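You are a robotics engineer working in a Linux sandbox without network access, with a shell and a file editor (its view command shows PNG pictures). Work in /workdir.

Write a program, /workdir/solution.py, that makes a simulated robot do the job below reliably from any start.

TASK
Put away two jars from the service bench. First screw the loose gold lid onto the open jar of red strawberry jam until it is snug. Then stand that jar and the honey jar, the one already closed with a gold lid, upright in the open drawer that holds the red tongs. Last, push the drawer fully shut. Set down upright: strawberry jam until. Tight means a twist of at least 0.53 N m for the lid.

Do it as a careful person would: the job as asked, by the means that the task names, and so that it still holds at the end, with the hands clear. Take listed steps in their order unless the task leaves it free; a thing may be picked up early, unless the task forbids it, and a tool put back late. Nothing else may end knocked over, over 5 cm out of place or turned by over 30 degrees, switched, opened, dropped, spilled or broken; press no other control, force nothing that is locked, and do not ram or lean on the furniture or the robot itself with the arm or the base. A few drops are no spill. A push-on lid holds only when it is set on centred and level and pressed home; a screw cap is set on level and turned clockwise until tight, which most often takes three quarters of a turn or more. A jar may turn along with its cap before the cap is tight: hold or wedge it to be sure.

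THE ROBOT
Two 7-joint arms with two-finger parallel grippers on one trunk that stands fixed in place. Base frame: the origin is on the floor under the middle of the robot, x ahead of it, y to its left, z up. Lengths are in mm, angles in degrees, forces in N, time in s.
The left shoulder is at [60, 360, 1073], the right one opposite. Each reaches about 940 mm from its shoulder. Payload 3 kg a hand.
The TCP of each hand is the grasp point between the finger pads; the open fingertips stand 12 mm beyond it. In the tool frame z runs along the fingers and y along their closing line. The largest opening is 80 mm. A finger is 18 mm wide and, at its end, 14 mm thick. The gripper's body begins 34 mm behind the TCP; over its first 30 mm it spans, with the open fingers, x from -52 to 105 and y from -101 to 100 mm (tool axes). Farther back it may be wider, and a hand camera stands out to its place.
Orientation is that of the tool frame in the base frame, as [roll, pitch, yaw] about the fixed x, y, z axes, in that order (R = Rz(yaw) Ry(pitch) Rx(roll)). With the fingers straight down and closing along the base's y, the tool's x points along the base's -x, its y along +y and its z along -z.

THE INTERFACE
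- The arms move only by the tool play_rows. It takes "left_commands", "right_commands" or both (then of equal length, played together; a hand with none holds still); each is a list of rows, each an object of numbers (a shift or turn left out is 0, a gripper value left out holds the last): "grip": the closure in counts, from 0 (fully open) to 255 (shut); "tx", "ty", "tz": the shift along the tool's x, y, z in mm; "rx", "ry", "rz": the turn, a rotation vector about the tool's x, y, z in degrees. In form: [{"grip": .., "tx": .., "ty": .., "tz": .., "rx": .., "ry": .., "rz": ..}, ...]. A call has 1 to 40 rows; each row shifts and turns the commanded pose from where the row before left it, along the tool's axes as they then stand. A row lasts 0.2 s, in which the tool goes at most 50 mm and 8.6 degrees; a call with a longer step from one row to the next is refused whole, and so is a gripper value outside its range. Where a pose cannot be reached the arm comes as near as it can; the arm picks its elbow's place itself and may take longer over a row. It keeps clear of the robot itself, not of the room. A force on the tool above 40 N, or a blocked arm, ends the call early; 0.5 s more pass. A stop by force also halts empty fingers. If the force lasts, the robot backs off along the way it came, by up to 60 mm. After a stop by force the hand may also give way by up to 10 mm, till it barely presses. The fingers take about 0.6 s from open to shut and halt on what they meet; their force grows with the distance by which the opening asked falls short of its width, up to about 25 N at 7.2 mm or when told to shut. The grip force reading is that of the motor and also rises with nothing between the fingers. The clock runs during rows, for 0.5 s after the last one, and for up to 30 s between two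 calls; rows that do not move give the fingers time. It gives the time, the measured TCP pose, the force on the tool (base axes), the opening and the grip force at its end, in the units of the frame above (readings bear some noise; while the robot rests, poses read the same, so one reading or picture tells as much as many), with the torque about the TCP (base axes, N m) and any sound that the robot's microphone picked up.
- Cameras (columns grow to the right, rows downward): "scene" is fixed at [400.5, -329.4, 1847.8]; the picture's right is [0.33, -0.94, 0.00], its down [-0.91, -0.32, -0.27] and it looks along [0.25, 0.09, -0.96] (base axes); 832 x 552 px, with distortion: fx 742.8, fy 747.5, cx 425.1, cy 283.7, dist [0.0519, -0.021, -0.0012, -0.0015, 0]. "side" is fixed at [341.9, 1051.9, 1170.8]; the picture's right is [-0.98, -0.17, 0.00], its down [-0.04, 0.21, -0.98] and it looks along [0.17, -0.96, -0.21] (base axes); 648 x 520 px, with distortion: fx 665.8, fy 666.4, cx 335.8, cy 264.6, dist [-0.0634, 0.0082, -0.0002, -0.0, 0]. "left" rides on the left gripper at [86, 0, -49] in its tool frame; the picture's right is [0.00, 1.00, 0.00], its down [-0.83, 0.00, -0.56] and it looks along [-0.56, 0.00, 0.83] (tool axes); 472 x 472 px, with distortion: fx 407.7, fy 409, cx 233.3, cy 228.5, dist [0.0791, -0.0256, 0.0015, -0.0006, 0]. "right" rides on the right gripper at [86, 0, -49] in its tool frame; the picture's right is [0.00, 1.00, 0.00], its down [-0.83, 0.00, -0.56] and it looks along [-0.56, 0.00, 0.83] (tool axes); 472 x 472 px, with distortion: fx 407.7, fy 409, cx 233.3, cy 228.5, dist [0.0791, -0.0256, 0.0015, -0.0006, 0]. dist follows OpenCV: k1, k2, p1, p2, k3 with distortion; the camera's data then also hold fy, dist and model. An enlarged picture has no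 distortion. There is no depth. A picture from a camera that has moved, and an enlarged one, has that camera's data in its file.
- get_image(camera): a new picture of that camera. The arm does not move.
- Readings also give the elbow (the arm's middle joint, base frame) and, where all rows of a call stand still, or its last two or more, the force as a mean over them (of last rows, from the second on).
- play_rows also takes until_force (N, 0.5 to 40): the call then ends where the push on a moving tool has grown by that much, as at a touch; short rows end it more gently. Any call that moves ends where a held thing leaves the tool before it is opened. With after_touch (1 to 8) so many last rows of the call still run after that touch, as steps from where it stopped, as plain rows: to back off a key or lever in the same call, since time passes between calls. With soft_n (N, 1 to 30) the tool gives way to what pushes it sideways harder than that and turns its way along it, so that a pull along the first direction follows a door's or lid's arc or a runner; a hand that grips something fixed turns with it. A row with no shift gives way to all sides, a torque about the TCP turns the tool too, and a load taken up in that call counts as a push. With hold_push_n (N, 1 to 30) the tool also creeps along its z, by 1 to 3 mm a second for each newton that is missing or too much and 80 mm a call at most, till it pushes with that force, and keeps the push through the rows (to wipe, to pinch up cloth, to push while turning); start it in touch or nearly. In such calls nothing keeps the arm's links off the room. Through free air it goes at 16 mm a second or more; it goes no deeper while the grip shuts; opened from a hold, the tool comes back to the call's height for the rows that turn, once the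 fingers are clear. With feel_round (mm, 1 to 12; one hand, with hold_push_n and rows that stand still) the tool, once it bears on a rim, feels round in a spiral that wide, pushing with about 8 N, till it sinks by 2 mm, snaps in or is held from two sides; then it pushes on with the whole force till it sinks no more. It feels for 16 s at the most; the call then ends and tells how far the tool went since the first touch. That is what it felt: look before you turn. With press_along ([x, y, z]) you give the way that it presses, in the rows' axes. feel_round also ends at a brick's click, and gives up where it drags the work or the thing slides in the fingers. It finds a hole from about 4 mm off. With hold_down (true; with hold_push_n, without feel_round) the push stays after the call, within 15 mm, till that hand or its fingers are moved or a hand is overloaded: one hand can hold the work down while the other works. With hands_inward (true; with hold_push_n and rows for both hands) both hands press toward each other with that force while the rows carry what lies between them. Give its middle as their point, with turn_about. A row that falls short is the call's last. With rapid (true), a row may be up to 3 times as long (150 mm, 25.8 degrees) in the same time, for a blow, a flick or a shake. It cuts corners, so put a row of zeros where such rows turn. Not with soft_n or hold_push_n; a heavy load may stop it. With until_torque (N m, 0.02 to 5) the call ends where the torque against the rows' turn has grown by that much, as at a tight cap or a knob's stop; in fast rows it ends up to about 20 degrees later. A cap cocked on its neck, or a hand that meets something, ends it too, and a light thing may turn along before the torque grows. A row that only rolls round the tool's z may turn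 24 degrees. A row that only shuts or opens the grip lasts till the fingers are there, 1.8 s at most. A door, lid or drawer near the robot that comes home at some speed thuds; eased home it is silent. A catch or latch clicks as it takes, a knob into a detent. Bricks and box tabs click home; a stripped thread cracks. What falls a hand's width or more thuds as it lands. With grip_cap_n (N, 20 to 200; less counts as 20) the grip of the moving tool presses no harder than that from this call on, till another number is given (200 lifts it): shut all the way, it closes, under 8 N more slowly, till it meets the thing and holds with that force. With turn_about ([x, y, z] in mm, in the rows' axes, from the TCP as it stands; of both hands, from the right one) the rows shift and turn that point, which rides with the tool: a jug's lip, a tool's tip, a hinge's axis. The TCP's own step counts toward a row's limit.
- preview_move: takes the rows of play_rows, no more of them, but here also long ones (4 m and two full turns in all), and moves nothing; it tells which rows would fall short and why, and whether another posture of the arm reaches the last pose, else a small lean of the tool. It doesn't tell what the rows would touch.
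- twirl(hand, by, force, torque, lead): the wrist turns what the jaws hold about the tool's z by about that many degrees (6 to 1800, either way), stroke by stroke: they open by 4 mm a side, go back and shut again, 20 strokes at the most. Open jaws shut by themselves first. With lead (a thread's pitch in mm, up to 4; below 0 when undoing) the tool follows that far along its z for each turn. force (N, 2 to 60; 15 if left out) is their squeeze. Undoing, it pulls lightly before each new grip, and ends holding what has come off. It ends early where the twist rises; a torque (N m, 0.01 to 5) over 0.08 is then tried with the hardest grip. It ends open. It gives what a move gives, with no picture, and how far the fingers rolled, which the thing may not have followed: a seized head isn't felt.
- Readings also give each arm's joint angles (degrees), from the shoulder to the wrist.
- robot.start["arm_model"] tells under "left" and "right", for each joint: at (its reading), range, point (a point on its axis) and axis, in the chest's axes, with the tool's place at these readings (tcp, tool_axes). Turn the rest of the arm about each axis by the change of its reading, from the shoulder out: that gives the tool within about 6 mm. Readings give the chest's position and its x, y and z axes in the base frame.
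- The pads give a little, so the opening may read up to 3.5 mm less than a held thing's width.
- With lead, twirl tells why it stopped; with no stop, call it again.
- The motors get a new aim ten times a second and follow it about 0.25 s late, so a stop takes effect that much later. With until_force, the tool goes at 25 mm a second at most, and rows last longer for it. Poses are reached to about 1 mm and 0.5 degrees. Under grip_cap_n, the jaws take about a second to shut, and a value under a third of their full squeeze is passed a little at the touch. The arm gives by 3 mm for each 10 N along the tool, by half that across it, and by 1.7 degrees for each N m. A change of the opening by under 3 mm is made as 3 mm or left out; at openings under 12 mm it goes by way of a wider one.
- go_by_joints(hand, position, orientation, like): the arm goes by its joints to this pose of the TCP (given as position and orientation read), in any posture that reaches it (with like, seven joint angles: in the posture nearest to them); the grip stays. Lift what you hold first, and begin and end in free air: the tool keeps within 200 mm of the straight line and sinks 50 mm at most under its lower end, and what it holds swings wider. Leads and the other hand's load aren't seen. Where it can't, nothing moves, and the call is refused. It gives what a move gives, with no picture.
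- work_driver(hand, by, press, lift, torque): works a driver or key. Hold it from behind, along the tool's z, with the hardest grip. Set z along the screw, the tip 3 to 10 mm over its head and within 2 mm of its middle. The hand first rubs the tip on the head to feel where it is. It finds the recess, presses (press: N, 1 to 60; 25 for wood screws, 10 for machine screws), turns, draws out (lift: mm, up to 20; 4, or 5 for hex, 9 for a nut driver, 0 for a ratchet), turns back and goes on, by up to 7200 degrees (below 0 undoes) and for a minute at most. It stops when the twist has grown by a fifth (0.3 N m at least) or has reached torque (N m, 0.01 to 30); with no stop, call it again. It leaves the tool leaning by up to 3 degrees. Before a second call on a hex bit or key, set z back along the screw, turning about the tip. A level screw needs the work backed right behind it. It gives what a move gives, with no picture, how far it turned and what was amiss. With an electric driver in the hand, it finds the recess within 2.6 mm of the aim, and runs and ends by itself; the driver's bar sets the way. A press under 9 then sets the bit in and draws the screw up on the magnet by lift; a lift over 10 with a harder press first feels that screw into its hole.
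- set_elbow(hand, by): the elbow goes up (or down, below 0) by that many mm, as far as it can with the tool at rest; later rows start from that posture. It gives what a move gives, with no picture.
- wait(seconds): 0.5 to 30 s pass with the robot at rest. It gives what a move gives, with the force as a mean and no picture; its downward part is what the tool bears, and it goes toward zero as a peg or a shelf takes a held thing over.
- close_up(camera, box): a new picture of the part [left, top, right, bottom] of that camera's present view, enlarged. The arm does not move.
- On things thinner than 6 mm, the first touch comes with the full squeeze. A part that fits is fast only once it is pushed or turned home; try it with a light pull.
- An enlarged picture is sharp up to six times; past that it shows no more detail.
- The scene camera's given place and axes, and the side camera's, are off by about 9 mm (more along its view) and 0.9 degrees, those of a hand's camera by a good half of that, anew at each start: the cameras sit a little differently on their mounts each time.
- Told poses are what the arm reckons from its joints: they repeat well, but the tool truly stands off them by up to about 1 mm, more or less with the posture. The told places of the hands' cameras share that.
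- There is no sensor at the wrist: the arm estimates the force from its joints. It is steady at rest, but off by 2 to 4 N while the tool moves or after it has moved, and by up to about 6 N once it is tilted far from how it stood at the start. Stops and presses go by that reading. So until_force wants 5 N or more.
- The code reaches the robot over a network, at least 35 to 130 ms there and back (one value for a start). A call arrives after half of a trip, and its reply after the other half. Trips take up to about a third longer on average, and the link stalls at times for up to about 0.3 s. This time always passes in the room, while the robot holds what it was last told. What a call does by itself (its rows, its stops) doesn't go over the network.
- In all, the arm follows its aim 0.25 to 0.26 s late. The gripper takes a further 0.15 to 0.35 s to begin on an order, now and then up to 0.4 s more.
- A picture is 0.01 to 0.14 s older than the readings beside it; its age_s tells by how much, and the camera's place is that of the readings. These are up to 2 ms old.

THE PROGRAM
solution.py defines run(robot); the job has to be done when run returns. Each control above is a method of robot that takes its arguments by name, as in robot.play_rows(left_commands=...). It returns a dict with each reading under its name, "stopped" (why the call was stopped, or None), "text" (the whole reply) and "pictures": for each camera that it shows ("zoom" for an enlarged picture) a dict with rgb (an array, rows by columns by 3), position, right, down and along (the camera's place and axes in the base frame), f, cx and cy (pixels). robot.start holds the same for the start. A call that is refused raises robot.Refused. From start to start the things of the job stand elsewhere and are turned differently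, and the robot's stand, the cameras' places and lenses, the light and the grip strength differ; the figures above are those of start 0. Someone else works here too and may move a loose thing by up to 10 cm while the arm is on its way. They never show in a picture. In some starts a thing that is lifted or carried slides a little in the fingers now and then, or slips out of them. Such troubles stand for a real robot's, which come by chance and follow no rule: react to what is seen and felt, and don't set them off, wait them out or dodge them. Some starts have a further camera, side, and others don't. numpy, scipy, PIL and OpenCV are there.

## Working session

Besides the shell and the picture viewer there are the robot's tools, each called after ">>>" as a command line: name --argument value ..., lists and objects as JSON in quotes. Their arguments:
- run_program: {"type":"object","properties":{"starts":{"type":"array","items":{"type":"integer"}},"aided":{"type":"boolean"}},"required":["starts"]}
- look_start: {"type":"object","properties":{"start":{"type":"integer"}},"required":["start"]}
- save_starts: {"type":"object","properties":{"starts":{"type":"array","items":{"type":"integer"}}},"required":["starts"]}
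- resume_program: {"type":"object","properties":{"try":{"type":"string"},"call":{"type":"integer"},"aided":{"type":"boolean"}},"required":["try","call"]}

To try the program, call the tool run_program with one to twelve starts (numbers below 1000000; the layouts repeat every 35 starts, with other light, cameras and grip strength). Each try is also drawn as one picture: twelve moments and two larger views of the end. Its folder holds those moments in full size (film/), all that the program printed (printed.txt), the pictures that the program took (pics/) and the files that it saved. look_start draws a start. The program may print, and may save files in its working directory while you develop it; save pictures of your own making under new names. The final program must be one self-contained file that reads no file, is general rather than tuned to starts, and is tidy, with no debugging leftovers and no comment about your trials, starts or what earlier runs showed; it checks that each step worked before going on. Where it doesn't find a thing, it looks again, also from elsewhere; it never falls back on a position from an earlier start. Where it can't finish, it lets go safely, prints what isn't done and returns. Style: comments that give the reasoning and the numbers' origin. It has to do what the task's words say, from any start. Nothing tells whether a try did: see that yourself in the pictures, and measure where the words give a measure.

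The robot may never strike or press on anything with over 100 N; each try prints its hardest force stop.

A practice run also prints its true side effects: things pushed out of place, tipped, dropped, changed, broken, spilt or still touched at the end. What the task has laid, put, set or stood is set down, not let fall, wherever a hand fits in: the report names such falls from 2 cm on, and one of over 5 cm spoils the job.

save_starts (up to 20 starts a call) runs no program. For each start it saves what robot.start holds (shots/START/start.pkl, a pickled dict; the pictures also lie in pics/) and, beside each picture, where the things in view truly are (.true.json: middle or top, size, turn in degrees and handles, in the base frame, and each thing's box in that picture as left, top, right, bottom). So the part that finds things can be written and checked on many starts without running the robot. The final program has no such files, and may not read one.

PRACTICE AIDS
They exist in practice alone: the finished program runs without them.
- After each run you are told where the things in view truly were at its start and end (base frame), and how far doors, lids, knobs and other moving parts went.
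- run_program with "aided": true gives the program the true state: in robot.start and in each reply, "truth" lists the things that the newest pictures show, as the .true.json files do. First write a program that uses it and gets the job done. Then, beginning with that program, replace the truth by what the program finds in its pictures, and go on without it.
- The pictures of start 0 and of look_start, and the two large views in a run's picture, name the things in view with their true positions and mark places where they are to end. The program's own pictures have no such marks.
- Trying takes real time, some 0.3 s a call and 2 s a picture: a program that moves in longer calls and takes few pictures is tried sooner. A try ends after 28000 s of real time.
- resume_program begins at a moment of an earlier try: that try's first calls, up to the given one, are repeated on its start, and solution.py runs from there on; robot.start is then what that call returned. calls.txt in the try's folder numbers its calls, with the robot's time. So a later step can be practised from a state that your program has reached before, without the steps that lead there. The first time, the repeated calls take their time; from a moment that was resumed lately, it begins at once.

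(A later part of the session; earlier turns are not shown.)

```bash
cd /workdir; cat src/a_head.py src/c_arm.py src/d_bench.py
```

```text
"""Screw the lid onto the jam jar, stand both jars in the drawer, push the drawer shut.

One hand sets the lid on the standing jar and runs it down the thread while pressing
the jar onto the bench.  It then lifts the jar into the other hand, which holds the
glass while the lid is tightened against a measured torque.  Things beyond the reach
of an upright hand are first brought nearer with a leaning one.

Lengths are in mm, angles in degrees, forces in N, all in the robot's base frame.
"""
import copy
from collections import namedtuple

import cv2
import numpy as np
from scipy.ndimage import map_coordinates
from scipy.spatial.transform import Rotation

UP = np.array([0.0, 0.0, 1.0])

# The bench and its drawer, triangulated from hand-camera pictures.
BENCH_Z = 900.0
SLAB_Z = 868.0          # underside of the worktop
BENCH_END = 265.0       # left end of the worktop, from the drawer's middle
FLOOR_Z = 610.0         # inside of the drawer
WALL_Z = 683.0          # top of the drawer's walls
PANEL_Z = 719.0         # top of its front panel
HANDLE_Z = 645.0
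# Depths behind the outer face of the front panel.
HANDLE_DEPTH = -39.0    # axis of the 12 mm bar
PANEL_DEPTH = 17.0
WALL_DEPTH = 30.0       # inner face of the front wall
OVERHANG = 43.0         # the worktop's edge stands this far before a shut panel
# Half widths.
HANDLE_HALF, INNER_HALF, OUTER_HALF, PANEL_HALF = 100.0, 207.0, 219.0, 245.0

# The things.  `top` is the height of the lid's top or of the jar's rim and `width` the
# diameter there.  `tips` is how low the fingertips go to hold that part: just clear of
# the bench or of the jar's shoulder, on which they would drag the jar as they open.
Shape = namedtuple("Shape", "top width tips")
LID = Shape(top=14.0, width=60.5, tips=3.0)
OPEN_JAM = Shape(top=103.0, width=55.0, tips=91.5)
SHUT_JAM = Shape(top=107.0, width=60.5, tips=95.0)
HONEY = Shape(top=99.0, width=59.5, tips=84.0)
LID_HEIGHT = 14.0
JAR_RADIUS = 36.0


class Trouble(Exception):
    """A step did not work; the job looks again and retries."""


def unit(bearing):
    """Level unit vectors at these angles from the x axis."""
    turn = np.radians(bearing)
    return np.stack([np.cos(turn), np.sin(turn), 0 * turn], -1)


def at_height(point, z):
    return np.array([point[0], point[1], z], float)


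def apart(a, b):
    """Level distance between two points."""
    return float(np.hypot(a[0] - b[0], a[1] - b[1]))


def circle(centre, radius, count):
    return centre + radius * unit(np.linspace(0, 360, count, endpoint=False))


class Drawer(namedtuple("Drawer", "origin bearing edge")):
    """Middle of the front panel's outer face (on the floor), the direction in which
    the drawer shuts, and the depth of the worktop's edge behind that face."""

    def point(self, depth, left, z):
        depth, left, z = (np.asarray(v, float)[..., None] for v in (depth, left, z))
        return (self.origin + depth * unit(self.bearing)
                + left * unit(self.bearing + 90) + z * UP)

    def local(self, point):
        """Depth and leftward offset of a point."""
        offset = point - self.origin
        return offset @ unit(self.bearing), offset @ unit(self.bearing + 90)


# ----------------------------------------------------------------------------- arms

# From the arm model: the wrist's centre lies 207 mm behind the TCP and 88 mm off the
# tool's axis, and at most 719 mm from the shoulder.  The limits keep the elbow bent.
WRIST_BEHIND, WRIST_ASIDE = 207.0, 88.0
EASY_STRETCH, FULL_STRETCH = 695.0, 713.0
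LEAST_STRETCH = 400.0   # nearer than this, a leaning hand runs joint 6 into its stop
# The hand as boxes in the tool frame (low corner, high corner): open fingers, body,
# the block on its back, camera with stalk, last link.
HAND_BOXES = np.array([[[-10, -62, -34], [10, 62, 12]],
                       [[-31, -101, -100], [31, 101, -34]],
                       [[-52, -15, -80], [0, 15, -40]],
                       [[0, -16, -100], [110, 16, -34]],
                       [[-55, -100, -300], [55, 100, -100]]], float)
# The two links before the last lie on the shoulder's side however the hand is spun.
WRIST_BOX = np.array([[0, -95, -270], [150, 95, -145]], float)
LEVEL_POSTURE = [0, 0, 0, 126, 100, 78, -132]   # joints of a hand that points at the other
STROKE = 300.0          # nearly all of joint 7's range; the lid's thread takes about 260
SAFE_Z = 1200.0         # hands pass over everything on the bench at this height
TOUCH = 7.0             # clear of the 2 to 4 N error of the moving force estimate


def attitude(bearing, lean=0.0, spin=0.0):
    """Tool axes: fingers leaning from straight down toward `bearing`, the hand spun
    anticlockwise about them.  An upright hand's camera looks toward bearing + spin."""
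    return Rotation.from_euler("ZYZ", [bearing, 180.0 - lean, -spin], degrees=True).as_matrix()


def hand_clearance(position, angles, points):
    """Least distance between the hand at this pose and any of the points."""
    def to_box(local, box):
        outside = np.maximum(np.maximum(box[0] - local, local - box[1]), 0)
        return np.linalg.norm(outside, axis=1).min()

    if not len(points):
        return np.inf
    local = (points - position) @ attitude(*angles)
    unspun = (points - position) @ attitude(*angles[:2])
    return min(to_box(unspun, WRIST_BOX), *(to_box(local, box) for box in HAND_BOXES))


class Arm:
    """One arm.  Poses are a TCP position and the angles that `attitude` takes; the
    angles are not wrapped, so they also say which way round the wrist turns."""

    def __init__(self, robot, readings, name):
        self.robot, self.readings, self.name = robot, readings, name
        # The arms mirror each other.  Joint 7 lets the right hand spin from -119 to 209
        # degrees off its bearing from the shoulder, the left hand from -209 to 119.
        self.side = 1.0 if name == "right" else -1.0
        model = robot.start["arm_model"][name]
        self.shoulder = np.add(robot.start["chest position"], model["point"][1])
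        view = -self.axes[:, 0]
        self.angles = np.array([np.degrees(np.arctan2(view[1], view[0])), 0.0, 0.0])
        self.camera_error = None
        self.load = None        # name of the thing in the fingers

    def read(self, what):
        return np.array(self.readings[f"{self.name}_{what}"], float)

    @property
    def position(self):
        return self.read("position")

    @property
    def axes(self):
        return Rotation.from_euler("xyz", self.read("orientation"), degrees=True).as_matrix()

    def bearing_to(self, point):
        offset = point[:2] - self.shoulder[:2]
        return float(np.degrees(np.arctan2(offset[1], offset[0])))

    def opposite(self, angles):
        """The attitude half a turn away that lies within joint 7's range."""
        return (*angles[:2], angles[2] + (180 if angles[2] < self.side * 45 else -180))

    def wound_up(self, place):
        """The upright attitude over a place from which a full clockwise stroke starts."""
        return (self.bearing_to(place), 0, self.side * 45 + STROKE / 2)

    def stretch(self, position, angles=(0.0, 0.0, 0.0)):
        """Distance from the shoulder to the wrist's centre at this pose."""
        fingers = attitude(*angles)[:, 2]
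        offset = position - WRIST_BEHIND * fingers - self.shoulder
        along = offset @ fingers
        return float(np.hypot(along, np.linalg.norm(offset - along * fingers) - WRIST_ASIDE))

    def drawn_in(self, position, angles=(0.0, 0.0, 0.0)):
        """The position, moved toward the shoulder as far as the reach demands."""
        while self.stretch(position, angles) > FULL_STRETCH:
            position = position - 2.0 * unit(self.bearing_to(position))
        return position

    def play(self, rows, **options):
        """Play rows, 40 to a call; tell why they were stopped, if they were."""
        for first in range(0, len(rows), 40):
            reply = self.robot.play_rows(
                **{f"{self.name}_commands": rows[first:first + 40]}, **options)
            self.readings.update(reply)
            if reply["stopped"]:
                return reply["stopped"]
        return None

    def go(self, position, angles=None, step=40.0, **options):
        """Go straight to a pose in steps of at most `step` mm; tell why it stopped early."""
        start, first = self.position, self.angles
        last = first if angles is None else np.array(angles, float)
        # What the present attitude lacks of its nominal one is made up along the way.
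        lack = Rotation.from_matrix(attitude(*first).T @ self.axes).as_rotvec()
        swing = abs(last[1] - first[1]) + np.degrees(np.linalg.norm(lack))
        if max(first[1], last[1]) > 0:
            swing += abs(last[0] - first[0]) + abs(last[2] - first[2])
        else:
            swing += abs(last[0] + last[2] - first[0] - first[2])
        count = int(np.ceil(max(1, np.linalg.norm(position - start) / step, swing / 8.0)))
        # Shorter rows at both ends spare the load a jolt.
        shares = [0.35, 0.7] + [1.0] * (count - 2) + [0.7, 0.35] if count > 2 else [1.0] * count
        parts = np.cumsum([0.0] + shares) / sum(shares)
        places = [start + part * (position - start) for part in parts]
        turns = [first + part * (last - first) for part in parts]
        frames = [attitude(*turn) @ Rotation.from_rotvec((1 - part) * lack).as_matrix()
                  for turn, part in zip(turns, parts)]
        rows = []
        for i in range(len(shares)):
            shift = (places[i + 1] - places[i]) @ frames[i]
            turn = Rotation.from_matrix(frames[i].T @ frames[i + 1]).as_rotvec(degrees=True)
            rows.append(dict(zip(("tx", "ty", "tz", "rx", "ry", "rz"),
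                                 map(float, (*shift, *turn)))))
        stopped = self.play(rows, **options)
        self.angles = last
        if stopped:
            misses = [np.linalg.norm(place - self.position) + 100 * np.linalg.norm(frame - self.axes)
                      for place, frame in zip(places, frames)]
            self.angles = turns[int(np.argmin(misses))]
        self.check_load(stopped)
        return stopped

    def move(self, position, angles=None, step=40.0, within=3.0):
        """Go through free air and end `within` so many mm of the position."""
        if self.load:
            step = min(step, 28.0)
        for _ in range(3):
            stopped = self.go(position, angles, step)
            if stopped:
                raise Trouble(f"the {self.name} arm was stopped: {stopped}")
            if np.linalg.norm(position - self.position) <= within:
                return
        if np.linalg.norm(position - self.position) > max(within, 4.0):
            raise Trouble(f"the {self.name} arm cannot reach {np.round(position)}")

    def swing(self, position, angles, joints=None):
        """Go by the joints, high over the bench.  Straight moves let the elbow drift toward
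        a joint's stop; this brings back the plain posture, with the elbow on top."""
        bearing = self.bearing_to(position)
        if joints is None:
            joints = [self.side * bearing, 20, 0, 80, 0, 80 - angles[1],
                      self.side * (bearing - angles[0] - angles[2])]
        turn = Rotation.from_matrix(attitude(*angles)).as_euler("xyz", degrees=True)
        try:
            reply = self.robot.go_by_joints(hand=self.name, position=[float(v) for v in position],
                                            orientation=turn.tolist(), like=[float(v) for v in joints])
        except self.robot.Refused:
            self.move(position, angles)
            return
        self.readings.update(reply)
        if reply["stopped"]:
            raise Trouble(f"the {self.name} arm was stopped: {reply['stopped']}")
        self.angles = np.array(angles, float)

    def rise(self):
        if self.position[2] < SAFE_Z - 10:
            self.move(self.drawn_in(at_height(self.position, SAFE_Z), self.angles), within=60)

    def travel(self, position, angles):
        """Take the empty hand to a pose from above."""
        self.rise()
        self.swing(self.drawn_in(at_height(position, max(position[2], SAFE_Z)), angles), angles)
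        if position[2] < SAFE_Z:
            self.move(position)

    def park(self):
        """Stand beside the shoulder, out of the other arm's way."""
        place = np.array([300.0, -self.side * 500, 1300])
        if np.linalg.norm(place - self.position) > 20:
            self.travel(place, (0, 0, 0))

    def feel(self, position, force=TOUCH, step=4.0):
        """Creep to a position; tell whether something was touched on the way."""
        return bool(self.go(position, step=step, until_force=force))

    def spin(self, clockwise, rate, **options):
        """Turn about the fingers' axis, `rate` degrees a row; give the angle turned."""
        count = int(np.ceil(clockwise / rate))
        before = self.axes
        stopped = self.play([{"rz": clockwise / count}] * count, **options)
        turn = before.T @ self.axes
        turned = (np.degrees(np.arctan2(turn[1, 0], turn[0, 0])) + 20) % 360 - 20
        self.angles = self.angles - [0.0, 0.0, turned]
        self.check_load(stopped)
        return turned

    def open(self):
        self.load = None
        self.play([{"grip": 0}])

    def close(self):
        """Shut the fingers; give the width that they met."""
        self.play([{"grip": 255}])
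        return float(self.read("opening"))

    def check_load(self, stopped):
        # Everything that is carried here is over 50 mm wide.
        if self.load and (self.read("opening") < 48.0 or "left the tool" in (stopped or "")):
            name, self.load = self.load, None
            raise Trouble(f"the {name} slipped out of the {self.name} hand")

    def picture(self):
        return self.robot.get_image(camera=self.name)["pictures"][self.name]

    def look(self):
        return View(self.picture(), self.camera_error)


# ------------------------------------------------------------------------- planning

Shift = namedtuple("Shift", "name arm angles spot")
LEAST_ROOM = 10.0       # between the hand and a bystander: the error of a distant sighting
LEANS = (0, 20, 35, 50, 62)     # at the last, shoulder, wrist and TCP stand in one line
CARRY = 25.0            # loads travel this far over the bench, so a slip does no harm


class Bench:
    """What stands where on the worktop, and how the hands can get at it."""

    def __init__(self, arms):
        self.arms = arms
        self.places = {}
        self.spots = []         # places along the front edge to which things may be moved
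        self.note_lid_off()

    def note_lid_on(self):
        self.shapes = {"jam jar": SHUT_JAM, "honey jar": HONEY}
        self.places.pop("lid", None)

    def note_lid_off(self):
        self.shapes = {"lid": LID, "jam jar": OPEN_JAM, "honey jar": HONEY}

    def grip(self, name, place, angles=(0.0, 0.0, 0.0)):
        """The TCP's position for holding a thing that stands at a place."""
        lean = np.radians(angles[1])
        # A fingertip ends 12 mm beyond the TCP and is 18 mm wide.
        return place + (self.shapes[name].tips + 12 * np.cos(lean) + 9 * np.sin(lean)) * UP

    def others(self, name):
        return [other for other in self.places if other != name]

    def room(self, name, position, angles):
        """Clearance between the hand and the things other than the named one."""
        points = [circle(self.places[other] + height * UP, radius, 16)
                  for other in self.others(name)
                  for height in np.arange(self.shapes[other].top, 0, -20)
                  for radius in (15, JAR_RADIUS if height < 85 else 31)]
        return hand_clearance(position, angles, np.concatenate(points)) if points else np.inf

    def can_grasp(self, name, arm, place, angles, slack=0.0):
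        """Clearance for coming in along the fingers to a thing at a place, else zero."""
        grip, fingers = self.grip(name, place, angles), attitude(*angles)[:, 2]
        # No lean reaches further than the last, so it is given the benefit of the doubt.
        most = FULL_STRETCH + 20 if angles[1] == LEANS[-1] else EASY_STRETCH + slack
        if not (LEAST_STRETCH if angles[1] else 0) < arm.stretch(grip, angles) < most:
            return 0.0
        room = min(self.room(name, grip - back * fingers, angles) for back in (0, 35, 70))
        return room if room > LEAST_ROOM else 0.0

    def grasps(self, name, arm, leans=(0,)):
        """The attitudes in which the arm can take a thing, best first."""
        place = self.places[name]
        bearing = arm.bearing_to(place)
        rated = []
        for lean in leans:
            # An upright hand must have room in joint 7 to look from the opposite side too.
            # A leaning one keeps its camera on top, clear of the bench.
            for spin in (180,) if lean else (*range(-90, 16, 15), *range(75, 181, 15)):
                angles = (bearing, lean, arm.side * spin)
                room = self.can_grasp(name, arm, place, angles)
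                if room:
                    rated.append((lean + abs(spin) / 20 - min(room, 30), angles))
        return [angles for _, angles in sorted(rated)]

    def is_handy(self, name, arm):
        """Whether the arm can work on the thing with an upright hand."""
        # Fingers that turn above the jam jar sweep 62 mm round it, at the honey's height.
        crowded = (name == "jam jar" and "honey jar" in self.places
                   and apart(self.places[name], self.places["honey jar"]) < 110)
        return not crowded and bool(self.grasps(name, arm))

    def way_is_clear(self, name, arm, angles, spot):
        """Whether a thing can be carried straight to a spot, just over the bench."""
        for part in np.linspace(0.1, 1, 10):
            place = self.places[name] + part * (spot - self.places[name])
            turned = (arm.bearing_to(place), *angles[1:])
            if self.room(name, self.grip(name, place, turned) + CARRY * UP, turned) < LEAST_ROOM:
                return False
            for other in self.others(name):
                least = min(2 * JAR_RADIUS + 20, apart(self.places[name], self.places[other]))
                if other != "lid" and apart(place, self.places[other]) < least:
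                    return False
        return True

    def best_shift(self, name, cost):
        """The cheapest move of a thing to a free spot, by either arm, or None."""
        start = self.places[name]
        # Leaning further, the hand's back would scrape the bench beside the flat lid.
        leans = LEANS[:3] if name == "lid" else LEANS
        holds = [(arm, angles) for arm in self.arms for angles in self.grasps(name, arm, leans)]
        holds.sort(key=lambda hold: hold[1][1])

        def total(spot):
            gap = min([apart(spot, self.places[other]) for other in self.others(name)] + [170])
            return cost(spot) + apart(spot, start) + 3 * (170 - gap) + (np.inf if gap < 125 else 0)

        for spot in sorted(self.spots, key=total):
            if total(spot) >= cost(start):
                break
            for arm, angles in holds:
                turned = (arm.bearing_to(spot), *angles[1:])
                if self.can_grasp(name, arm, spot, turned) and self.way_is_clear(name, arm, angles, spot):
                    return Shift(name, arm, angles, spot)
        return None

    def next_shift(self, name, arm):
        """A move that brings a thing nearer to being handy for the arm, or None."""
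        place = self.places[name]

        def excess(spot):
            return arm.stretch(self.grip(name, spot)) - (EASY_STRETCH - 12)

        def awkward(spot):
            if excess(spot) > 0:
                return 500 + 4 * excess(spot)
            return 800 if apart(spot, place) < 30 else 0

        shift = self.best_shift(name, awkward)
        if shift:
            return shift
        # It is hemmed in: clear the lanes along which the hands would come.
        lanes = [place - back * unit(each.bearing_to(place))
                 for each in self.arms for back in (0, 80, 160, 240)]

        def in_the_way(spot):
            return 8 * max(0, 200 - min(apart(spot, point) for point in lanes))

        for other in sorted(self.others(name), key=lambda other: -in_the_way(self.places[other])):
            shift = self.best_shift(other, in_the_way)
            if shift:
                return shift
        return None

    def plan(self, names, arm):
        """The moves that make all the named things handy for the arm, or None."""
        trial, shifts = copy.copy(self), []
        while len(shifts) < 6:
            unhandy = [name for name in names if not trial.is_handy(name, arm)]
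            if not unhandy:
                return shifts
            shift = trial.next_shift(unhandy[0], arm)
            if not shift:
                break
            trial.places = {**trial.places, shift.name: shift.spot}
            shifts.append(shift)
        return None
```

```bash
cd /workdir; cat src/b_vision.py; cat dev/spy.py; cat dev/build.sh
```

```text
# --------------------------------------------------------------------------- vision

# Outline of an open finger pad as its own camera sees it (tool frame, the +y finger):
# along the end face, across the tip, round the far corner and up the far side.
PAD_OUTLINE = np.array([[6.5, 51, 11.3], [6.5, 40, 11.3], [-4, 40, 11.5],
                        [-8.5, 40, 7], [-8.5, 40, -5]])
AROUND = circle(0, 1.0, 48)
LID_ROUNDING = 1.0      # its edges are rounded, so the outline runs a little inside them
RIM_RADIUS = 26.5       # middle of the glass at the jar's mouth
JAM_LEVEL = 65.0
LEAST_SCORE = 0.3


class View:
    """A hand-camera picture, undistorted, with the camera's mounting error taken out.

    `error` is a shift along the camera's axes and a roll about its line of sight.
    Colours are logarithms of channel ratios, which shadows and exposure leave alone."""

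    def __init__(self, picture, error):
        axes = np.array([picture[key] for key in ("right", "down", "along")], float)
        self.place = picture["position"] + error[:3] @ axes
        self.axes = Rotation.from_euler("z", -error[3], degrees=True).as_matrix() @ axes
        self.lens = np.array([[picture["f"], 0, picture["cx"]],
                              [0, picture["fy"], picture["cy"]], [0, 0, 1]])
        size = picture["rgb"].shape[1::-1]
        maps = cv2.initUndistortRectifyMap(self.lens, np.array(picture["dist"]), None,
                                           self.lens, size, cv2.CV_32FC1)
        rgb = cv2.GaussianBlur(picture["rgb"].astype(np.float32), (0, 0), 0.6)
        rgb = cv2.remap(rgb, *maps, cv2.INTER_LINEAR, borderValue=(np.nan,) * 3)
        red, green, blue = np.log(rgb + 8).transpose(2, 0, 1)
        self.light = (red + green + blue) / 3
        self.redness = red - green      # wood 0.2, honey 0.4 to 0.8, jam 0.7 to 1.6
        self.yellow = green - blue      # floor 0.1, wood 0.3, gold 0.8
        self.red = np.clip((self.redness - 0.4) / 0.3, 0, 1) * (self.yellow < 0.3)
        self.gold = np.clip((self.yellow - 0.45) / 0.25, 0, 1)

    def project(self, points):
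        seen = (points - self.place) @ (self.lens @ self.axes).T
        return seen[..., :2] / np.maximum(seen[..., 2:], 1.0)

    def on_level(self, pixels, z):
        """Where the rays of these pixels meet a level plane."""
        pixels = np.reshape(pixels, (-1, 2))
        rays = np.c_[pixels, np.ones(len(pixels))] @ np.linalg.inv(self.lens @ self.axes).T
        return self.place + rays * (z - self.place[2]) / np.minimum(rays[:, 2:], -1e-3)

    def sample(self, channel, points):
        """Values of a channel where points appear; NaN outside the picture."""
        column, row = np.moveaxis(self.project(points), -1, 0)
        return map_coordinates(channel, [row, column], order=1, cval=np.nan, prefilter=False)

    def mean(self, channel, points):
        """Mean over the last axis of the points; those out of sight count as zero."""
        return np.nan_to_num(self.sample(channel, points)).mean(-1)

    def step(self, channel, points, across):
        """How much higher the channel is on one side of the points than on the other."""
        return np.nan_to_num(self.sample(channel, points + across)
                             - self.sample(channel, points - across))


def search(score, start, reach, step, rounds=1):
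    """The best candidate on a grid round `start`, and its score.  Each further round
    searches a grid half as wide-meshed round the best so far."""
    best, reach, step = (np.array(v, float) for v in (start, reach, step))
    for _ in range(rounds):
        ticks = [s * np.arange(-n, n + 1) for s, n in zip(step, np.ceil(reach / step))]
        grid = best + np.stack(np.meshgrid(*ticks), -1).reshape(-1, len(best))
        scores = np.concatenate([score(grid[i:i + 4000]) for i in range(0, len(grid), 4000)])
        best = grid[np.argmax(scores)]
        reach, step = np.minimum(reach, step), step / 2
    return best, float(scores.max())


def polyline(corners, count):
    """`count` points on each side of a polyline."""
    corners = np.asarray(corners, float)
    part = (np.arange(count)[:, None, None] + 0.5) / count
    return (corners[:-1] + part * (corners[1:] - corners[:-1])).reshape(-1, 3)


def mounting_error(pictures, position, axes):
    """Error of a hand camera's told place, from where it sees its own open fingers.
    `position` and `axes` are the tool's pose at the last picture."""
    views = [View(picture, np.zeros(4)) for picture in pictures]
    # The dark pads stay put in the pictures while the background changes.
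    view, light = views[-1], np.max([view.light for view in views], axis=0)
    pad = polyline(PAD_OUTLINE, 10)
    pads = (position + np.r_[pad, pad * [1, -1, 1]] @ axes.T - view.place) @ view.axes.T
    outward = np.repeat([[0, -1, 1], [0, 1, 1]], len(pad), axis=0) @ axes.T

    def score(errors, margin):
        rolls = Rotation.from_euler("z", errors[:, 3:], degrees=True).as_matrix()
        points = view.place + (pads - errors[:, None, :3]) @ rolls @ view.axes
        return np.clip(view.step(light, points, margin * outward), -0.6, 0.6).mean(-1)

    # The reach is three times the stated mounting error, which is largest along the view.
    error, _ = search(lambda e: score(e, 1.5), np.zeros(4), (12, 12, 21, 0), (1.5, 1.5, 3, 1))
    error, _ = search(lambda e: score(e, 0.6), error, (2, 2, 4, 1.2), (0.7, 0.7, 1.4, 0.4), 2)
    return search(lambda e: score(e, 0.25), error, (0.4, 0.4, 0.8, 0.2), (0.2, 0.2, 0.4, 0.1), 2)[0]


def on_bench(spots, height=0.0):
    """Level coordinates as points so high over the bench, ready to have offsets added."""
    return np.c_[spots, np.full(len(spots), BENCH_Z + height)][:, None]


def lid_outline(view, tops, width):
    """Outlines of level lids with the middles of their tops at these points."""
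    points = tops - LID_ROUNDING * UP + width / 2 * AROUND
    # Toward the camera the outline is the skirt's lower edge, elsewhere the top's.
    facing = ((view.place - points) * AROUND).sum(-1, keepdims=True) > 0
    return points - facing * (LID_HEIGHT - 2 * LID_ROUNDING) * UP


def gold_edge(view, outlines):
    """How sharply the colour turns gold across each outline."""
    return np.clip(view.step(view.yellow, outlines, -AROUND), -0.4, 0.4).mean(-1)


def lid_fit(view, shape, seed, reach):
    """Place and score (0 to 1) of a gold lid whose top is as high as the shape's."""
    disc = np.r_[circle(0, 10, 6), circle(0, 19, 12), circle(0, 26, 18)]

    def outline(spots):
        return lid_outline(view, on_bench(spots, shape.top), shape.width)

    def coarse(spots):
        return (view.mean(view.gold, on_bench(spots, shape.top) + disc)
                - view.mean(view.gold, outline(spots) + 4.0 * AROUND))

    spot, _ = search(coarse, seed[:2], (reach, reach), (4, 4), 2)
    spot, _ = search(lambda spots: gold_edge(view, outline(spots)), spot, (4, 4), (1, 1), 3)
    # Only at its true height does a lid look the right size, gold right up to the outline.
    score = view.step(view.gold, outline([spot]), -2.5 * AROUND).mean()
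    return at_height(spot, BENCH_Z), float(score)


def held_lid_fit(view, position):
    """The middle of the top of the lid that an upright hand with its TCP here holds."""
    def score(tops):
        return gold_edge(view, lid_outline(view, tops[:, None], LID.width))

    # It may have been gripped off centre, and have slid down in the fingers since.
    return search(score, position - 4 * UP, (4, 4, 6), (1, 1, 1), 3)[0]


def mouth_fit(view, seed, reach):
    """Place and score (0 to 1) of the open jar: a red disc under a dark glass rim."""
    disc = np.r_[circle(0, 10, 6), circle(0, 19, 12), circle(0, 28, 18)]
    toward = at_height(view.place - seed, 0)
    # On the camera's side the jam shows through the glass below its surface as well.
    beyond = JAR_RADIUS * AROUND[AROUND @ toward < 0.3 * np.linalg.norm(toward)]

    def coarse(spots):
        surface = on_bench(spots, JAM_LEVEL)
        return (view.mean(view.red, surface + disc) - view.mean(view.red, surface + beyond)
                - view.mean(view.gold, on_bench(spots, OPEN_JAM.top) + disc))

    def fine(spots):
        rim = on_bench(spots, OPEN_JAM.top - 1) + RIM_RADIUS * AROUND
        darker = sum(view.step(view.light, rim + side * AROUND, side * AROUND)
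                     for side in (-1.2, 1.2))
        return np.clip(darker, -1, 1).mean(-1)

    spot, score = search(coarse, seed[:2], (reach, reach), (4, 4), 2)
    spot, _ = search(fine, spot, (5, 5), (1, 1), 3)
    return at_height(spot, BENCH_Z), score


def sightings(view, shape):
    """Places where the picture shows a thing of this shape, each with its score."""
    is_open = shape is OPEN_JAM
    colour, level = (view.red, JAM_LEVEL) if is_open else (view.gold, shape.top)
    mask = cv2.morphologyEx(np.uint8(colour > 0.5), cv2.MORPH_OPEN, np.ones((5, 5)))
    _, _, stats, middles = cv2.connectedComponentsWithStats(mask)
    found = []
    for area, middle in zip(stats[1:, cv2.CC_STAT_AREA], middles[1:]):
        seed = view.on_level(middle, BENCH_Z + level)[0]
        distance = np.linalg.norm(seed - view.place)
        # Specks under a tenth of a lid's area, and things far beyond reach, don't count.
        if distance > 1200 or area * (distance / view.lens[0, 0]) ** 2 < 300:
            continue
        if is_open:
            place, score = mouth_fit(view, seed, 52)
        else:
            place, score = lid_fit(view, shape, seed, 36)
            rival = HONEY if shape is LID else LID
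            seed = view.on_level(view.project(place + shape.top * UP), BENCH_Z + rival.top)[0]
            if lid_fit(view, rival, seed, 8)[1] > score:
                continue
        if score > LEAST_SCORE and all(apart(place, other) > 20 for other, _ in found):
            found.append((place, score))
    return found


def agreed_places(views, shape, drawer):
    """Places on the worktop with a thing of this shape; first, where most views agree."""
    seen = []
    for view in views:
        for place, score in sightings(view, shape):
            depth, left = drawer.local(place)
            if 0 < depth - drawer.edge < 500 and left < BENCH_END:
                seen.append((place, score))
    places = []
    while seen:
        groups = [[other for other in seen if apart(other[0], place) < 30] for place, _ in seen]
        members, scores = zip(*max(groups, key=lambda group: sum(score for _, score in group)))
        places.append(np.average(members, axis=0, weights=scores))
        seen = [other for other in seen if apart(other[0], places[-1]) > 60]
    return places


def tongs_points(view):
    """Thin red streaks in the picture, as points on the drawer's floor."""
    mask = np.uint8(view.red > 0.3)
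    broad = cv2.dilate(cv2.morphologyEx(mask, cv2.MORPH_OPEN, np.ones((13, 13))), np.ones((15, 15)))
    pixels = np.argwhere(mask > broad)[:, ::-1]
    return view.on_level(pixels, FLOOR_Z + 10)


def bench_edge(views):
    """The worktop's front edge, where wood meets the greyer floor and cabinets, as the
    bearing of its inward normal and its distance from the robot."""
    along = np.linspace(-700, 700, 71)[:, None]

    def score(lines, margin):
        inward, left = unit(lines[:, 0])[:, None], unit(lines[:, 0] + 90)[:, None]
        points = lines[:, 1, None, None] * inward + along * left
        total = 0
        for view in views:
            # From in front, the worktop's face hides its top edge's background.
            in_front = (inward @ view.place)[..., None] < lines[:, 1, None, None]
            edge = points + np.where(in_front, SLAB_Z, BENCH_Z) * UP
            total += np.clip(view.step(view.yellow, edge, margin * inward), -0.2, 0.2).mean(-1)
        return total

    line, _ = search(lambda c: score(c, 25), (0, 600), (72, 320), (3, 20))
    return search(lambda c: score(c, 6), line, (4, 30), (0.5, 4), 2)[0]


def guess_drawer(views):
    """Roughly where the drawer round the red tongs is, or None."""
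    bearing, distance = bench_edge(views)
    inward = unit(bearing)
    tongs = np.concatenate([tongs_points(view) for view in views])
    tongs = tongs[np.abs(tongs @ inward - distance + 100) < 150]
    if len(tongs) < 100:
        return None
    origin = at_height(np.median(tongs, axis=0), 0) - 170 * inward
    return Drawer(origin, bearing, distance - origin @ inward)


def drawer_fit(view, guess):
    """The drawer in a picture taken from above it, or None."""
    # Edges as (depth, left, height) at both ends, points on each, and their outward side.
    lines = [([(depth, -PANEL_HALF, PANEL_Z), (depth, PANEL_HALF, PANEL_Z)], 16, (way, 0))
             for depth, way in ((0, -1), (PANEL_DEPTH, 1))]
    for side in (-1, 1):
        lines += [([(0, side * PANEL_HALF, PANEL_Z), (PANEL_DEPTH, side * PANEL_HALF, PANEL_Z)],
                   3, (0, side))]
        lines += [([(WALL_DEPTH, side * half, WALL_Z), (170, side * half, WALL_Z)], 6, (0, side * way))
                  for half, way in ((INNER_HALF, -1), (OUTER_HALF, 1))]
    points = np.concatenate([polyline(ends, count) for ends, count, _ in lines])
    outward = np.concatenate([np.tile([*way, 0], (count, 1)) for _, count, way in lines])

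    def score(poses, margin):
        # The tops of panel and walls face the lamps, so they outshine what lies beside them.
        turns = Rotation.from_euler("z", -poses[:, 2:], degrees=True).as_matrix()
        placed = points @ turns + (poses * [1, 1, 0])[:, None]
        return np.clip(view.step(view.light, placed, -margin * outward @ turns), -0.1, 0.25).mean(-1)

    pose, _ = search(lambda c: score(c, 4), (*guess.origin[:2], guess.bearing), (130, 130, 2), (4, 4, 1))
    pose, fit = search(lambda c: score(c, 2), pose, (4, 4, 1), (1, 1, 0.25), 2)
    if fit < 0.12:      # half of what full contrast all round would give
        return None
    origin = at_height(pose, 0)
    return Drawer(origin, pose[2], guess.edge - guess.local(origin)[0])
# ---- development shim: logs calls and stores pictures with the truth
import pickle, sys
SHOTS=[]; LOGF=open('log.txt','w'); MEM={}
_print=print
def log(*a): _print(*a,file=LOGF,flush=True)
def print(*a): log('>>',*a); _print(*a)
def remember(T):
    hon=[np.array(t['centre']) for t in T if t['name']=='honey jar' and 'centre' in t]
    for t in T:
        if t['name'].startswith('strawberry') and 'size' in t: MEM['jam']=t
        if t['name']=='honey jar' and 'size' in t: MEM['honey']=t
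        if t['name'].startswith('second') and 'axis' in t: MEM['drawer']=t
    for t in T:
        if t['name']=='lid' and 'size' in t and not('honey' in MEM and np.linalg.norm(np.subtract(t['centre'],MEM['honey']['centre']))<50): MEM['lid']=t
LAST={}
def tr(o):
    out=[]
    for t in o.get('truth') or []:
        if t['name'][:3] in('str','lid','hon') and 'yaw' in t:
            k=t['name'][:3]
            if k=='lid' and 'honey' in MEM and np.linalg.norm(np.subtract(t['centre'],MEM['honey']['centre']))<50: continue
            v=([int(v) for v in t['centre']],int(t['yaw']),t['tilt'])
            if LAST.get(k)!=v: LAST[k]=v; out.append(f'{k}{v[0]}y{v[1]}t{v[2]}')
    return ' '.join(out)
class Spy:
    def __init__(s,r): s.r=r; s.start=r.start; s.Refused=r.Refused; remember(r.start.get('truth') or []); s.last=dict(r.start)
    def __getattr__(s,n):
        f=getattr(s.r,n)
        def g(**k):
            o=f(**k); fr=sys._getframe(1); st=[]
            while fr and fr.f_code.co_name not in('run','_run'): st.append(fr.f_code.co_name); fr=fr.f_back
            st='<'.join(x for x in st if x not in('play','go','<listcomp>','<genexpr>'))
            remember(o.get('truth') or [])
            if 'left_position' in o: s.last=o
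            if n in('get_image','close_up'):
                h=k['camera']; p=dict(list(o['pictures'].values())[0])
                SHOTS.append(dict(tag=st,cam=h,pic=p,truth=o.get('truth'),mem=dict(MEM),state={a:b for a,b in s.last.items() if a.startswith(('left','right','time'))}))
                tt=[(t['name'][:3],[int(v) for v in t['centre']],t['yaw'],t['tilt']) for t in (o.get('truth') or []) if t['name'][:3] in('str','lid','hon') and 'yaw' in t]
                log('  PIC',len(SHOTS)-1,h,st.replace('picture<','').replace('look<',''),tr(o))
            elif 'left_position' in o:
                h='left' if 'left_commands' in k or k.get('hand')=='left' else 'right'
                snd=[l for l in o['text'].split('\n') if any(w in l for w in('sound','heard','thud','click','crack','short'))]
                log(f"  {o['time_s']:6.1f} {h[0]} {st}",o[h+'_position'],o[h+'_orientation'],'F',o[h+'_wrist_force'],'Tz',o[h+'_wrist_torque'][2],'op',o[h+'_opening'],o[h+'_grip_force'],'q',[int(v) for v in o[h+'_joint angles']],('STOP '+o['stopped'].split('):')[-1][:110]) if o['stopped'] else '',*snd,tr(o) if h=='right' or 1 else '')
            return o
        return g
_run=run
def run(robot):
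    try: _run(Spy(robot))
    finally: pickle.dump(SHOTS,open('shots.pkl','wb'))
#!/bin/sh
cd /workdir
cat src/a_head.py src/b_vision.py src/c_arm.py src/d_bench.py src/e_job.py > solution.py
[ "$1" = final ] || cat dev/spy.py >> solution.py
python3 -m py_compile solution.py && rm -rf __pycache__
```

```bash
cd /workdir; ls runs | wc -l; grep -l "slipped out" runs/*/printed.txt | while read f; do echo $f; grep "slipped" $f | head -3; done; ls runs/012_start62; cat runs/012_start62/printed.txt | head -30; ls runs/012_start62/film
```

```text
64
runs/009_start9/printed.txt
Looking again: the honey jar slipped out of the left hand.
runs/010_start13/printed.txt
Trying again: the lid slipped out of the left hand.
Trying again: the lid slipped out of the left hand.
Trying again: the lid slipped out of the left hand.
runs/010_start30/printed.txt
Trying again: the lid slipped out of the left hand.
Trying again: the honey jar slipped out of the left hand.
runs/012_start62/printed.txt
Trying again: the honey jar slipped out of the left hand.
calls.txt
film
film.png
log.txt
pics
printed.txt
shots.pkl
solution.py
seat [-0.2  0.7  0.7]
twist 0.85 6
stowed 4.6 0.7
Trying again: the honey jar slipped out of the left hand.
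Trying again: the honey jar was not seen.
Trying again: the honey jar was not seen.
Trying again: the honey jar was not seen.
Trying again: the honey jar was not seen.
Trying again: the honey jar was not seen.
Trying again: the honey jar was not seen.
Trying again: the honey jar was not seen.
Trying again: the honey jar was not seen.
Trying again: the honey jar was not seen.
Trying again: the honey jar was not seen.
Trying again: the honey jar was not seen.
Not done: stand the honey jar in the drawer; push the drawer shut.
00_0s.png
01_18s.png
02_42s.png
03_63s.png
04_85s.png
05_112s.png
06_138s.png
07_175s.png
08_207s.png
09_244s.png
10_303s.png
11_347s.png
```

```bash
cd /workdir; for r in 009_start9 010_start13 010_start30; do echo == $r; grep -B4 -A2 "slipped" runs/$r/log.txt | cut -c1-260; done
```

```text
== 009_start9
   178.4 l close<take<fetch<make_handy<stow<<lambda> [849.7, 98.5, 995.9] [179.9, -20.0, -18.8] F [0.3, 1.6, -0.3] Tz 0.05 op 58.8 29.1 q [12, 48, 10, 62, -9, 49, -176]  hon[849, 99, 948]y-3t0
   180.2 l move<carry<put_down<make_handy<stow<<lambda> [849.4, 98.8, 1021.0] [179.9, -19.9, -18.3] F [-1.5, 2.5, 0.1] Tz 0.0 op 48.8 0.0 q [12, 47, 10, 61, -9, 52, -176] STOP  the held thing left the tool; the commanded pose is now the measured one hon[846, 9
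>> Looking again: the left arm was stopped: stopped in row 5 (left hand): the held thing left the tool; the commanded pose is now the measured one.
   181.1 l move<carry<put_down<clear_hands [849.3, 98.6, 1020.9] [179.9, -19.9, -18.3] F [-1.5, 3.0, 1.0] Tz 0.07 op 0.0 21.9 q [12, 47, 10, 61, -9, 52, -176]  hon[847, 97, 948]y-9t0
>> Looking again: the honey jar slipped out of the left hand.
   182.5 l open<clear_hands [849.3, 98.6, 1021.1] [179.9, -19.9, -18.3] F [-1.4, 2.9, 0.9] Tz 0.06 op 80.0 0.0 q [12, 47, 10, 61, -9, 52, -176]  
   184.5 l move<rise<travel<park<clear_hands [822.7, 108.3, 1200.1] [179.9, -20.0, -18.8] F [-0.8, 1.5, 0.4] Tz -0.04 op 80.0 0.2 q [12, 42, 12, 43, -8, 74, -177]  
== 010_start13
  PIC 9 left sight<inspect<pinpoint<fetch<set_lid_on<close_jam 
    77.7 l feel<fetch<set_lid_on<close_jam [630.9, 94.0, 915.0] [179.7, -0.2, 154.6] F [1.5, 1.6, 0.8] Tz 0.13 op 80.0 0.1 q [33, 24, -8, 108, 4, 47, -3]  
    79.4 l close<fetch<set_lid_on<close_jam [630.9, 94.0, 914.9] [179.7, -0.2, 154.6] F [1.5, 1.6, 1.0] Tz 0.12 op 60.2 35.9 q [33, 24, -8, 108, 4, 47, -3]  
    81.2 l move<set_lid_on<close_jam [631.7, 94.7, 978.5] [-179.9, -0.2, 154.6] F [0.9, -0.1, 0.1] Tz -0.1 op 0.0 0.1 q [32, 19, -8, 106, 3, 54, -3] STOP  the held thing left the tool; the commanded pose is now the measured one lid[634, 110, 907]y-92t0
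>> Trying again: the lid slipped out of the left hand.
    82.7 l open<clear_hands [631.4, 94.4, 978.4] [-179.9, -0.2, 154.6] F [1.0, 0.0, 0.1] Tz -0.09 op 79.6 0.0 q [32, 19, -8, 106, 3, 54, -2]  
    84.9 l move<rise<travel<park<clear_hands [631.9, 94.7, 1200.2] [-179.9, -0.2, 154.6] F [0.2, 0.2, -1.3] Tz -0.09 op 79.6 0.0 q [31, 13, -8, 82, 1, 84, -1]  
--
>> Trying again: the jam jar is no longer where it was.
   262.6 l move<put_down<clear_hands [666.0, -79.4, 1079.5] [-179.8, 0.1, 68.8] F [0.3, 0.3, 1.2] Tz -0.1 op 60.0 34.9 q [33, 41, 4, 56, -3, 82, -74]  
   265.0 l move<put_down<clear_hands [635.0, 110.5, 1079.5] [-179.9, -0.1, 81.7] F [0.1, -1.0, -0.1] Tz 0.0 op 60.0 35.1 q [22, 13, 1, 99, 0, 67, -74]  lid[635, 110, 1071]y49t0
   267.9 l move<lower<put_down<clear_hands [635.5, 109.2, 929.5] [179.9, 0.1, 81.6] F [-0.1, -0.4, 1.2] Tz 0.01 op 50.4 0.0 q [24, 22, 0, 109, 0, 47, -75] STOP  the held thing left the tool; the commanded pose is now the measured one lid[633, 108, 907]y54t0
>> Trying again: the lid slipped out of the left hand.
   269.6 l open<clear_hands [635.5, 109.1, 929.3] [179.9, 0.1, 81.6] F [0.1, 0.0, 1.2] Tz 0.03 op 80.0 0.0 q [24, 22, 0, 109, 0, 47, -75]  
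   272.0 l move<rise<travel<park<clear_hands [635.8, 109.4, 1200.1] [179.9, 0.1, 81.6] F [-0.7, 0.5, -1.4] Tz -0.2 op 80.0 0.1 q [22, 12, 1, 83, 0, 84, -74]  
--
   702.7 l feel<fetch<set_lid_on<close_jam [637.9, 109.7, 915.4] [179.8, 0.1, 156.4] F [0.6, -0.1, 1.6] Tz 0.31 op 79.8 0.1 q [32, 24, -9, 109, 5, 46, -3]  
   704.4 l close<fetch<set_lid_on<close_jam [637.9, 109.7, 915.5] [179.8, 0.1, 156.4] F [0.6, -0.1, 1.6] Tz 0.31 op 60.0 36.0 q [32, 24, -9, 109, 5, 46, -3]  lid[637, 110, 907]y-42t0
   707.3 l move<set_lid_on<close_jam [637.0, 110.2, 1059.9] [179.8, 0.1, 156.4] F [-0.1, 0.0, -2.3] Tz -0.02 op 60.0 35.5 q [32, 14, -10, 101, 2, 64, -1]  lid[636, 110, 1052]y-42t0
   709.0 l move<inspect<pinpoint<set_lid_on<close_jam [646.9, 47.6, 1066.2] [-179.8, 0.0, 127.7] F [0.2, 1.3, 1.7] Tz 0.12 op 0.0 25.7 q [31, 20, -4, 90, 2, 68, -25] STOP  the held thing left the tool; the commanded pose is now the measured one lid[691, 91, 90
>> Trying again: the lid slipped out of the left hand.
   710.5 l open<clear_hands [647.0, 47.9, 1066.2] [-179.8, 0.1, 127.7] F [0.1, 1.3, 1.7] Tz 0.1 op 80.0 0.0 q [31, 20, -4, 90, 2, 68, -25]  
   713.1 l move<rise<travel<park<clear_hands [647.6, 47.6, 1200.2] [-179.8, 0.2, 124.6] F [-0.9, 0.0, 0.6] Tz 0.09 op 80.0 0.0 q [30, 21, -3, 70, 1, 87, -28]  
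== 010_start30
  PIC 9 left sight<inspect<pinpoint<fetch<set_lid_on<close_jam 
    86.6 l feel<fetch<set_lid_on<close_jam [640.6, 252.8, 914.8] [-179.8, 0.1, 169.2] F [0.2, -0.5, 1.6] Tz 0.08 op 79.9 0.2 q [13, 18, -3, 118, 1, 43, -1]  
    88.3 l close<fetch<set_lid_on<close_jam [640.6, 252.8, 914.8] [-179.8, 0.1, 169.2] F [0.2, -0.4, 1.6] Tz 0.08 op 60.2 25.2 q [13, 18, -3, 118, 1, 43, -1]  lid[639, 253, 907]y-45t0
    91.2 l move<set_lid_on<close_jam [640.5, 253.4, 1053.5] [179.9, 0.0, 169.1] F [0.3, 0.7, 1.3] Tz 0.09 op 10.3 0.1 q [13, 8, -3, 110, 0, 61, 0] STOP  the held thing left the tool; the commanded pose is now the measured one heard: thud lid[628, 248, 907]y-8t
>> Trying again: the lid slipped out of the left hand.
    92.7 l open<clear_hands [640.2, 253.5, 1053.6] [179.9, 0.0, 169.1] F [0.1, 0.8, 0.8] Tz 0.17 op 79.9 0.0 q [13, 8, -3, 110, 0, 61, 0]  
    94.5 l move<rise<travel<park<clear_hands [640.1, 252.7, 1199.4] [179.9, -0.1, 169.1] F [-0.1, 0.1, 0.7] Tz -0.04 op 79.9 0.1 q [13, 5, -2, 93, 0, 81, 0]  
--
   249.8 l feel<fetch<stow<<lambda> [517.7, 524.6, 996.6] [179.9, 0.1, -160.2] F [-0.3, -0.7, 1.0] Tz 0.16 op 79.7 0.1 q [-22, -4, 2, 136, 0, 48, 0]  
   251.5 l close<fetch<stow<<lambda> [517.5, 525.0, 996.6] [-179.9, 0.1, -160.1] F [-0.1, -0.1, 0.9] Tz 0.09 op 58.3 25.2 q [-22, -4, 2, 136, 0, 48, 0]  
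   253.3 l move<stow<<lambda> [517.3, 525.4, 1021.6] [-180.0, 0.1, -160.1] F [0.1, -0.1, -4.5] Tz -0.05 op 58.3 24.9 q [-22, -7, 2, 134, 0, 52, 0]  hon[519, 526, 973]y40t0
   254.8 l move<stow<<lambda> [486.6, 431.7, 1021.6] [180.0, -0.1, -153.3] F [-0.7, 1.2, -0.1] Tz -0.12 op 25.4 0.0 q [-17, -16, 8, 144, 2, 52, 15] STOP  the held thing left the tool; the commanded pose is now the measured one hon[495, 476, 950]y46t6
>> Trying again: the honey jar slipped out of the left hand.
   256.4 l open<clear_hands [486.6, 431.3, 1021.9] [-180.0, -0.1, -153.2] F [0.0, 0.1, 1.0] Tz 0.09 op 79.9 0.0 q [-17, -16, 8, 144, 2, 52, 15]  hon[502, 478, 948]y52t0
   258.6 l move<rise<travel<park<clear_hands [485.9, 431.3, 1199.4] [180.0, 0.1, -152.3] F [-0.3, 0.0, 1.1] Tz 0.07 op 79.9 0.0 q [-17, -23, 6, 123, 2, 79, 15]  
```

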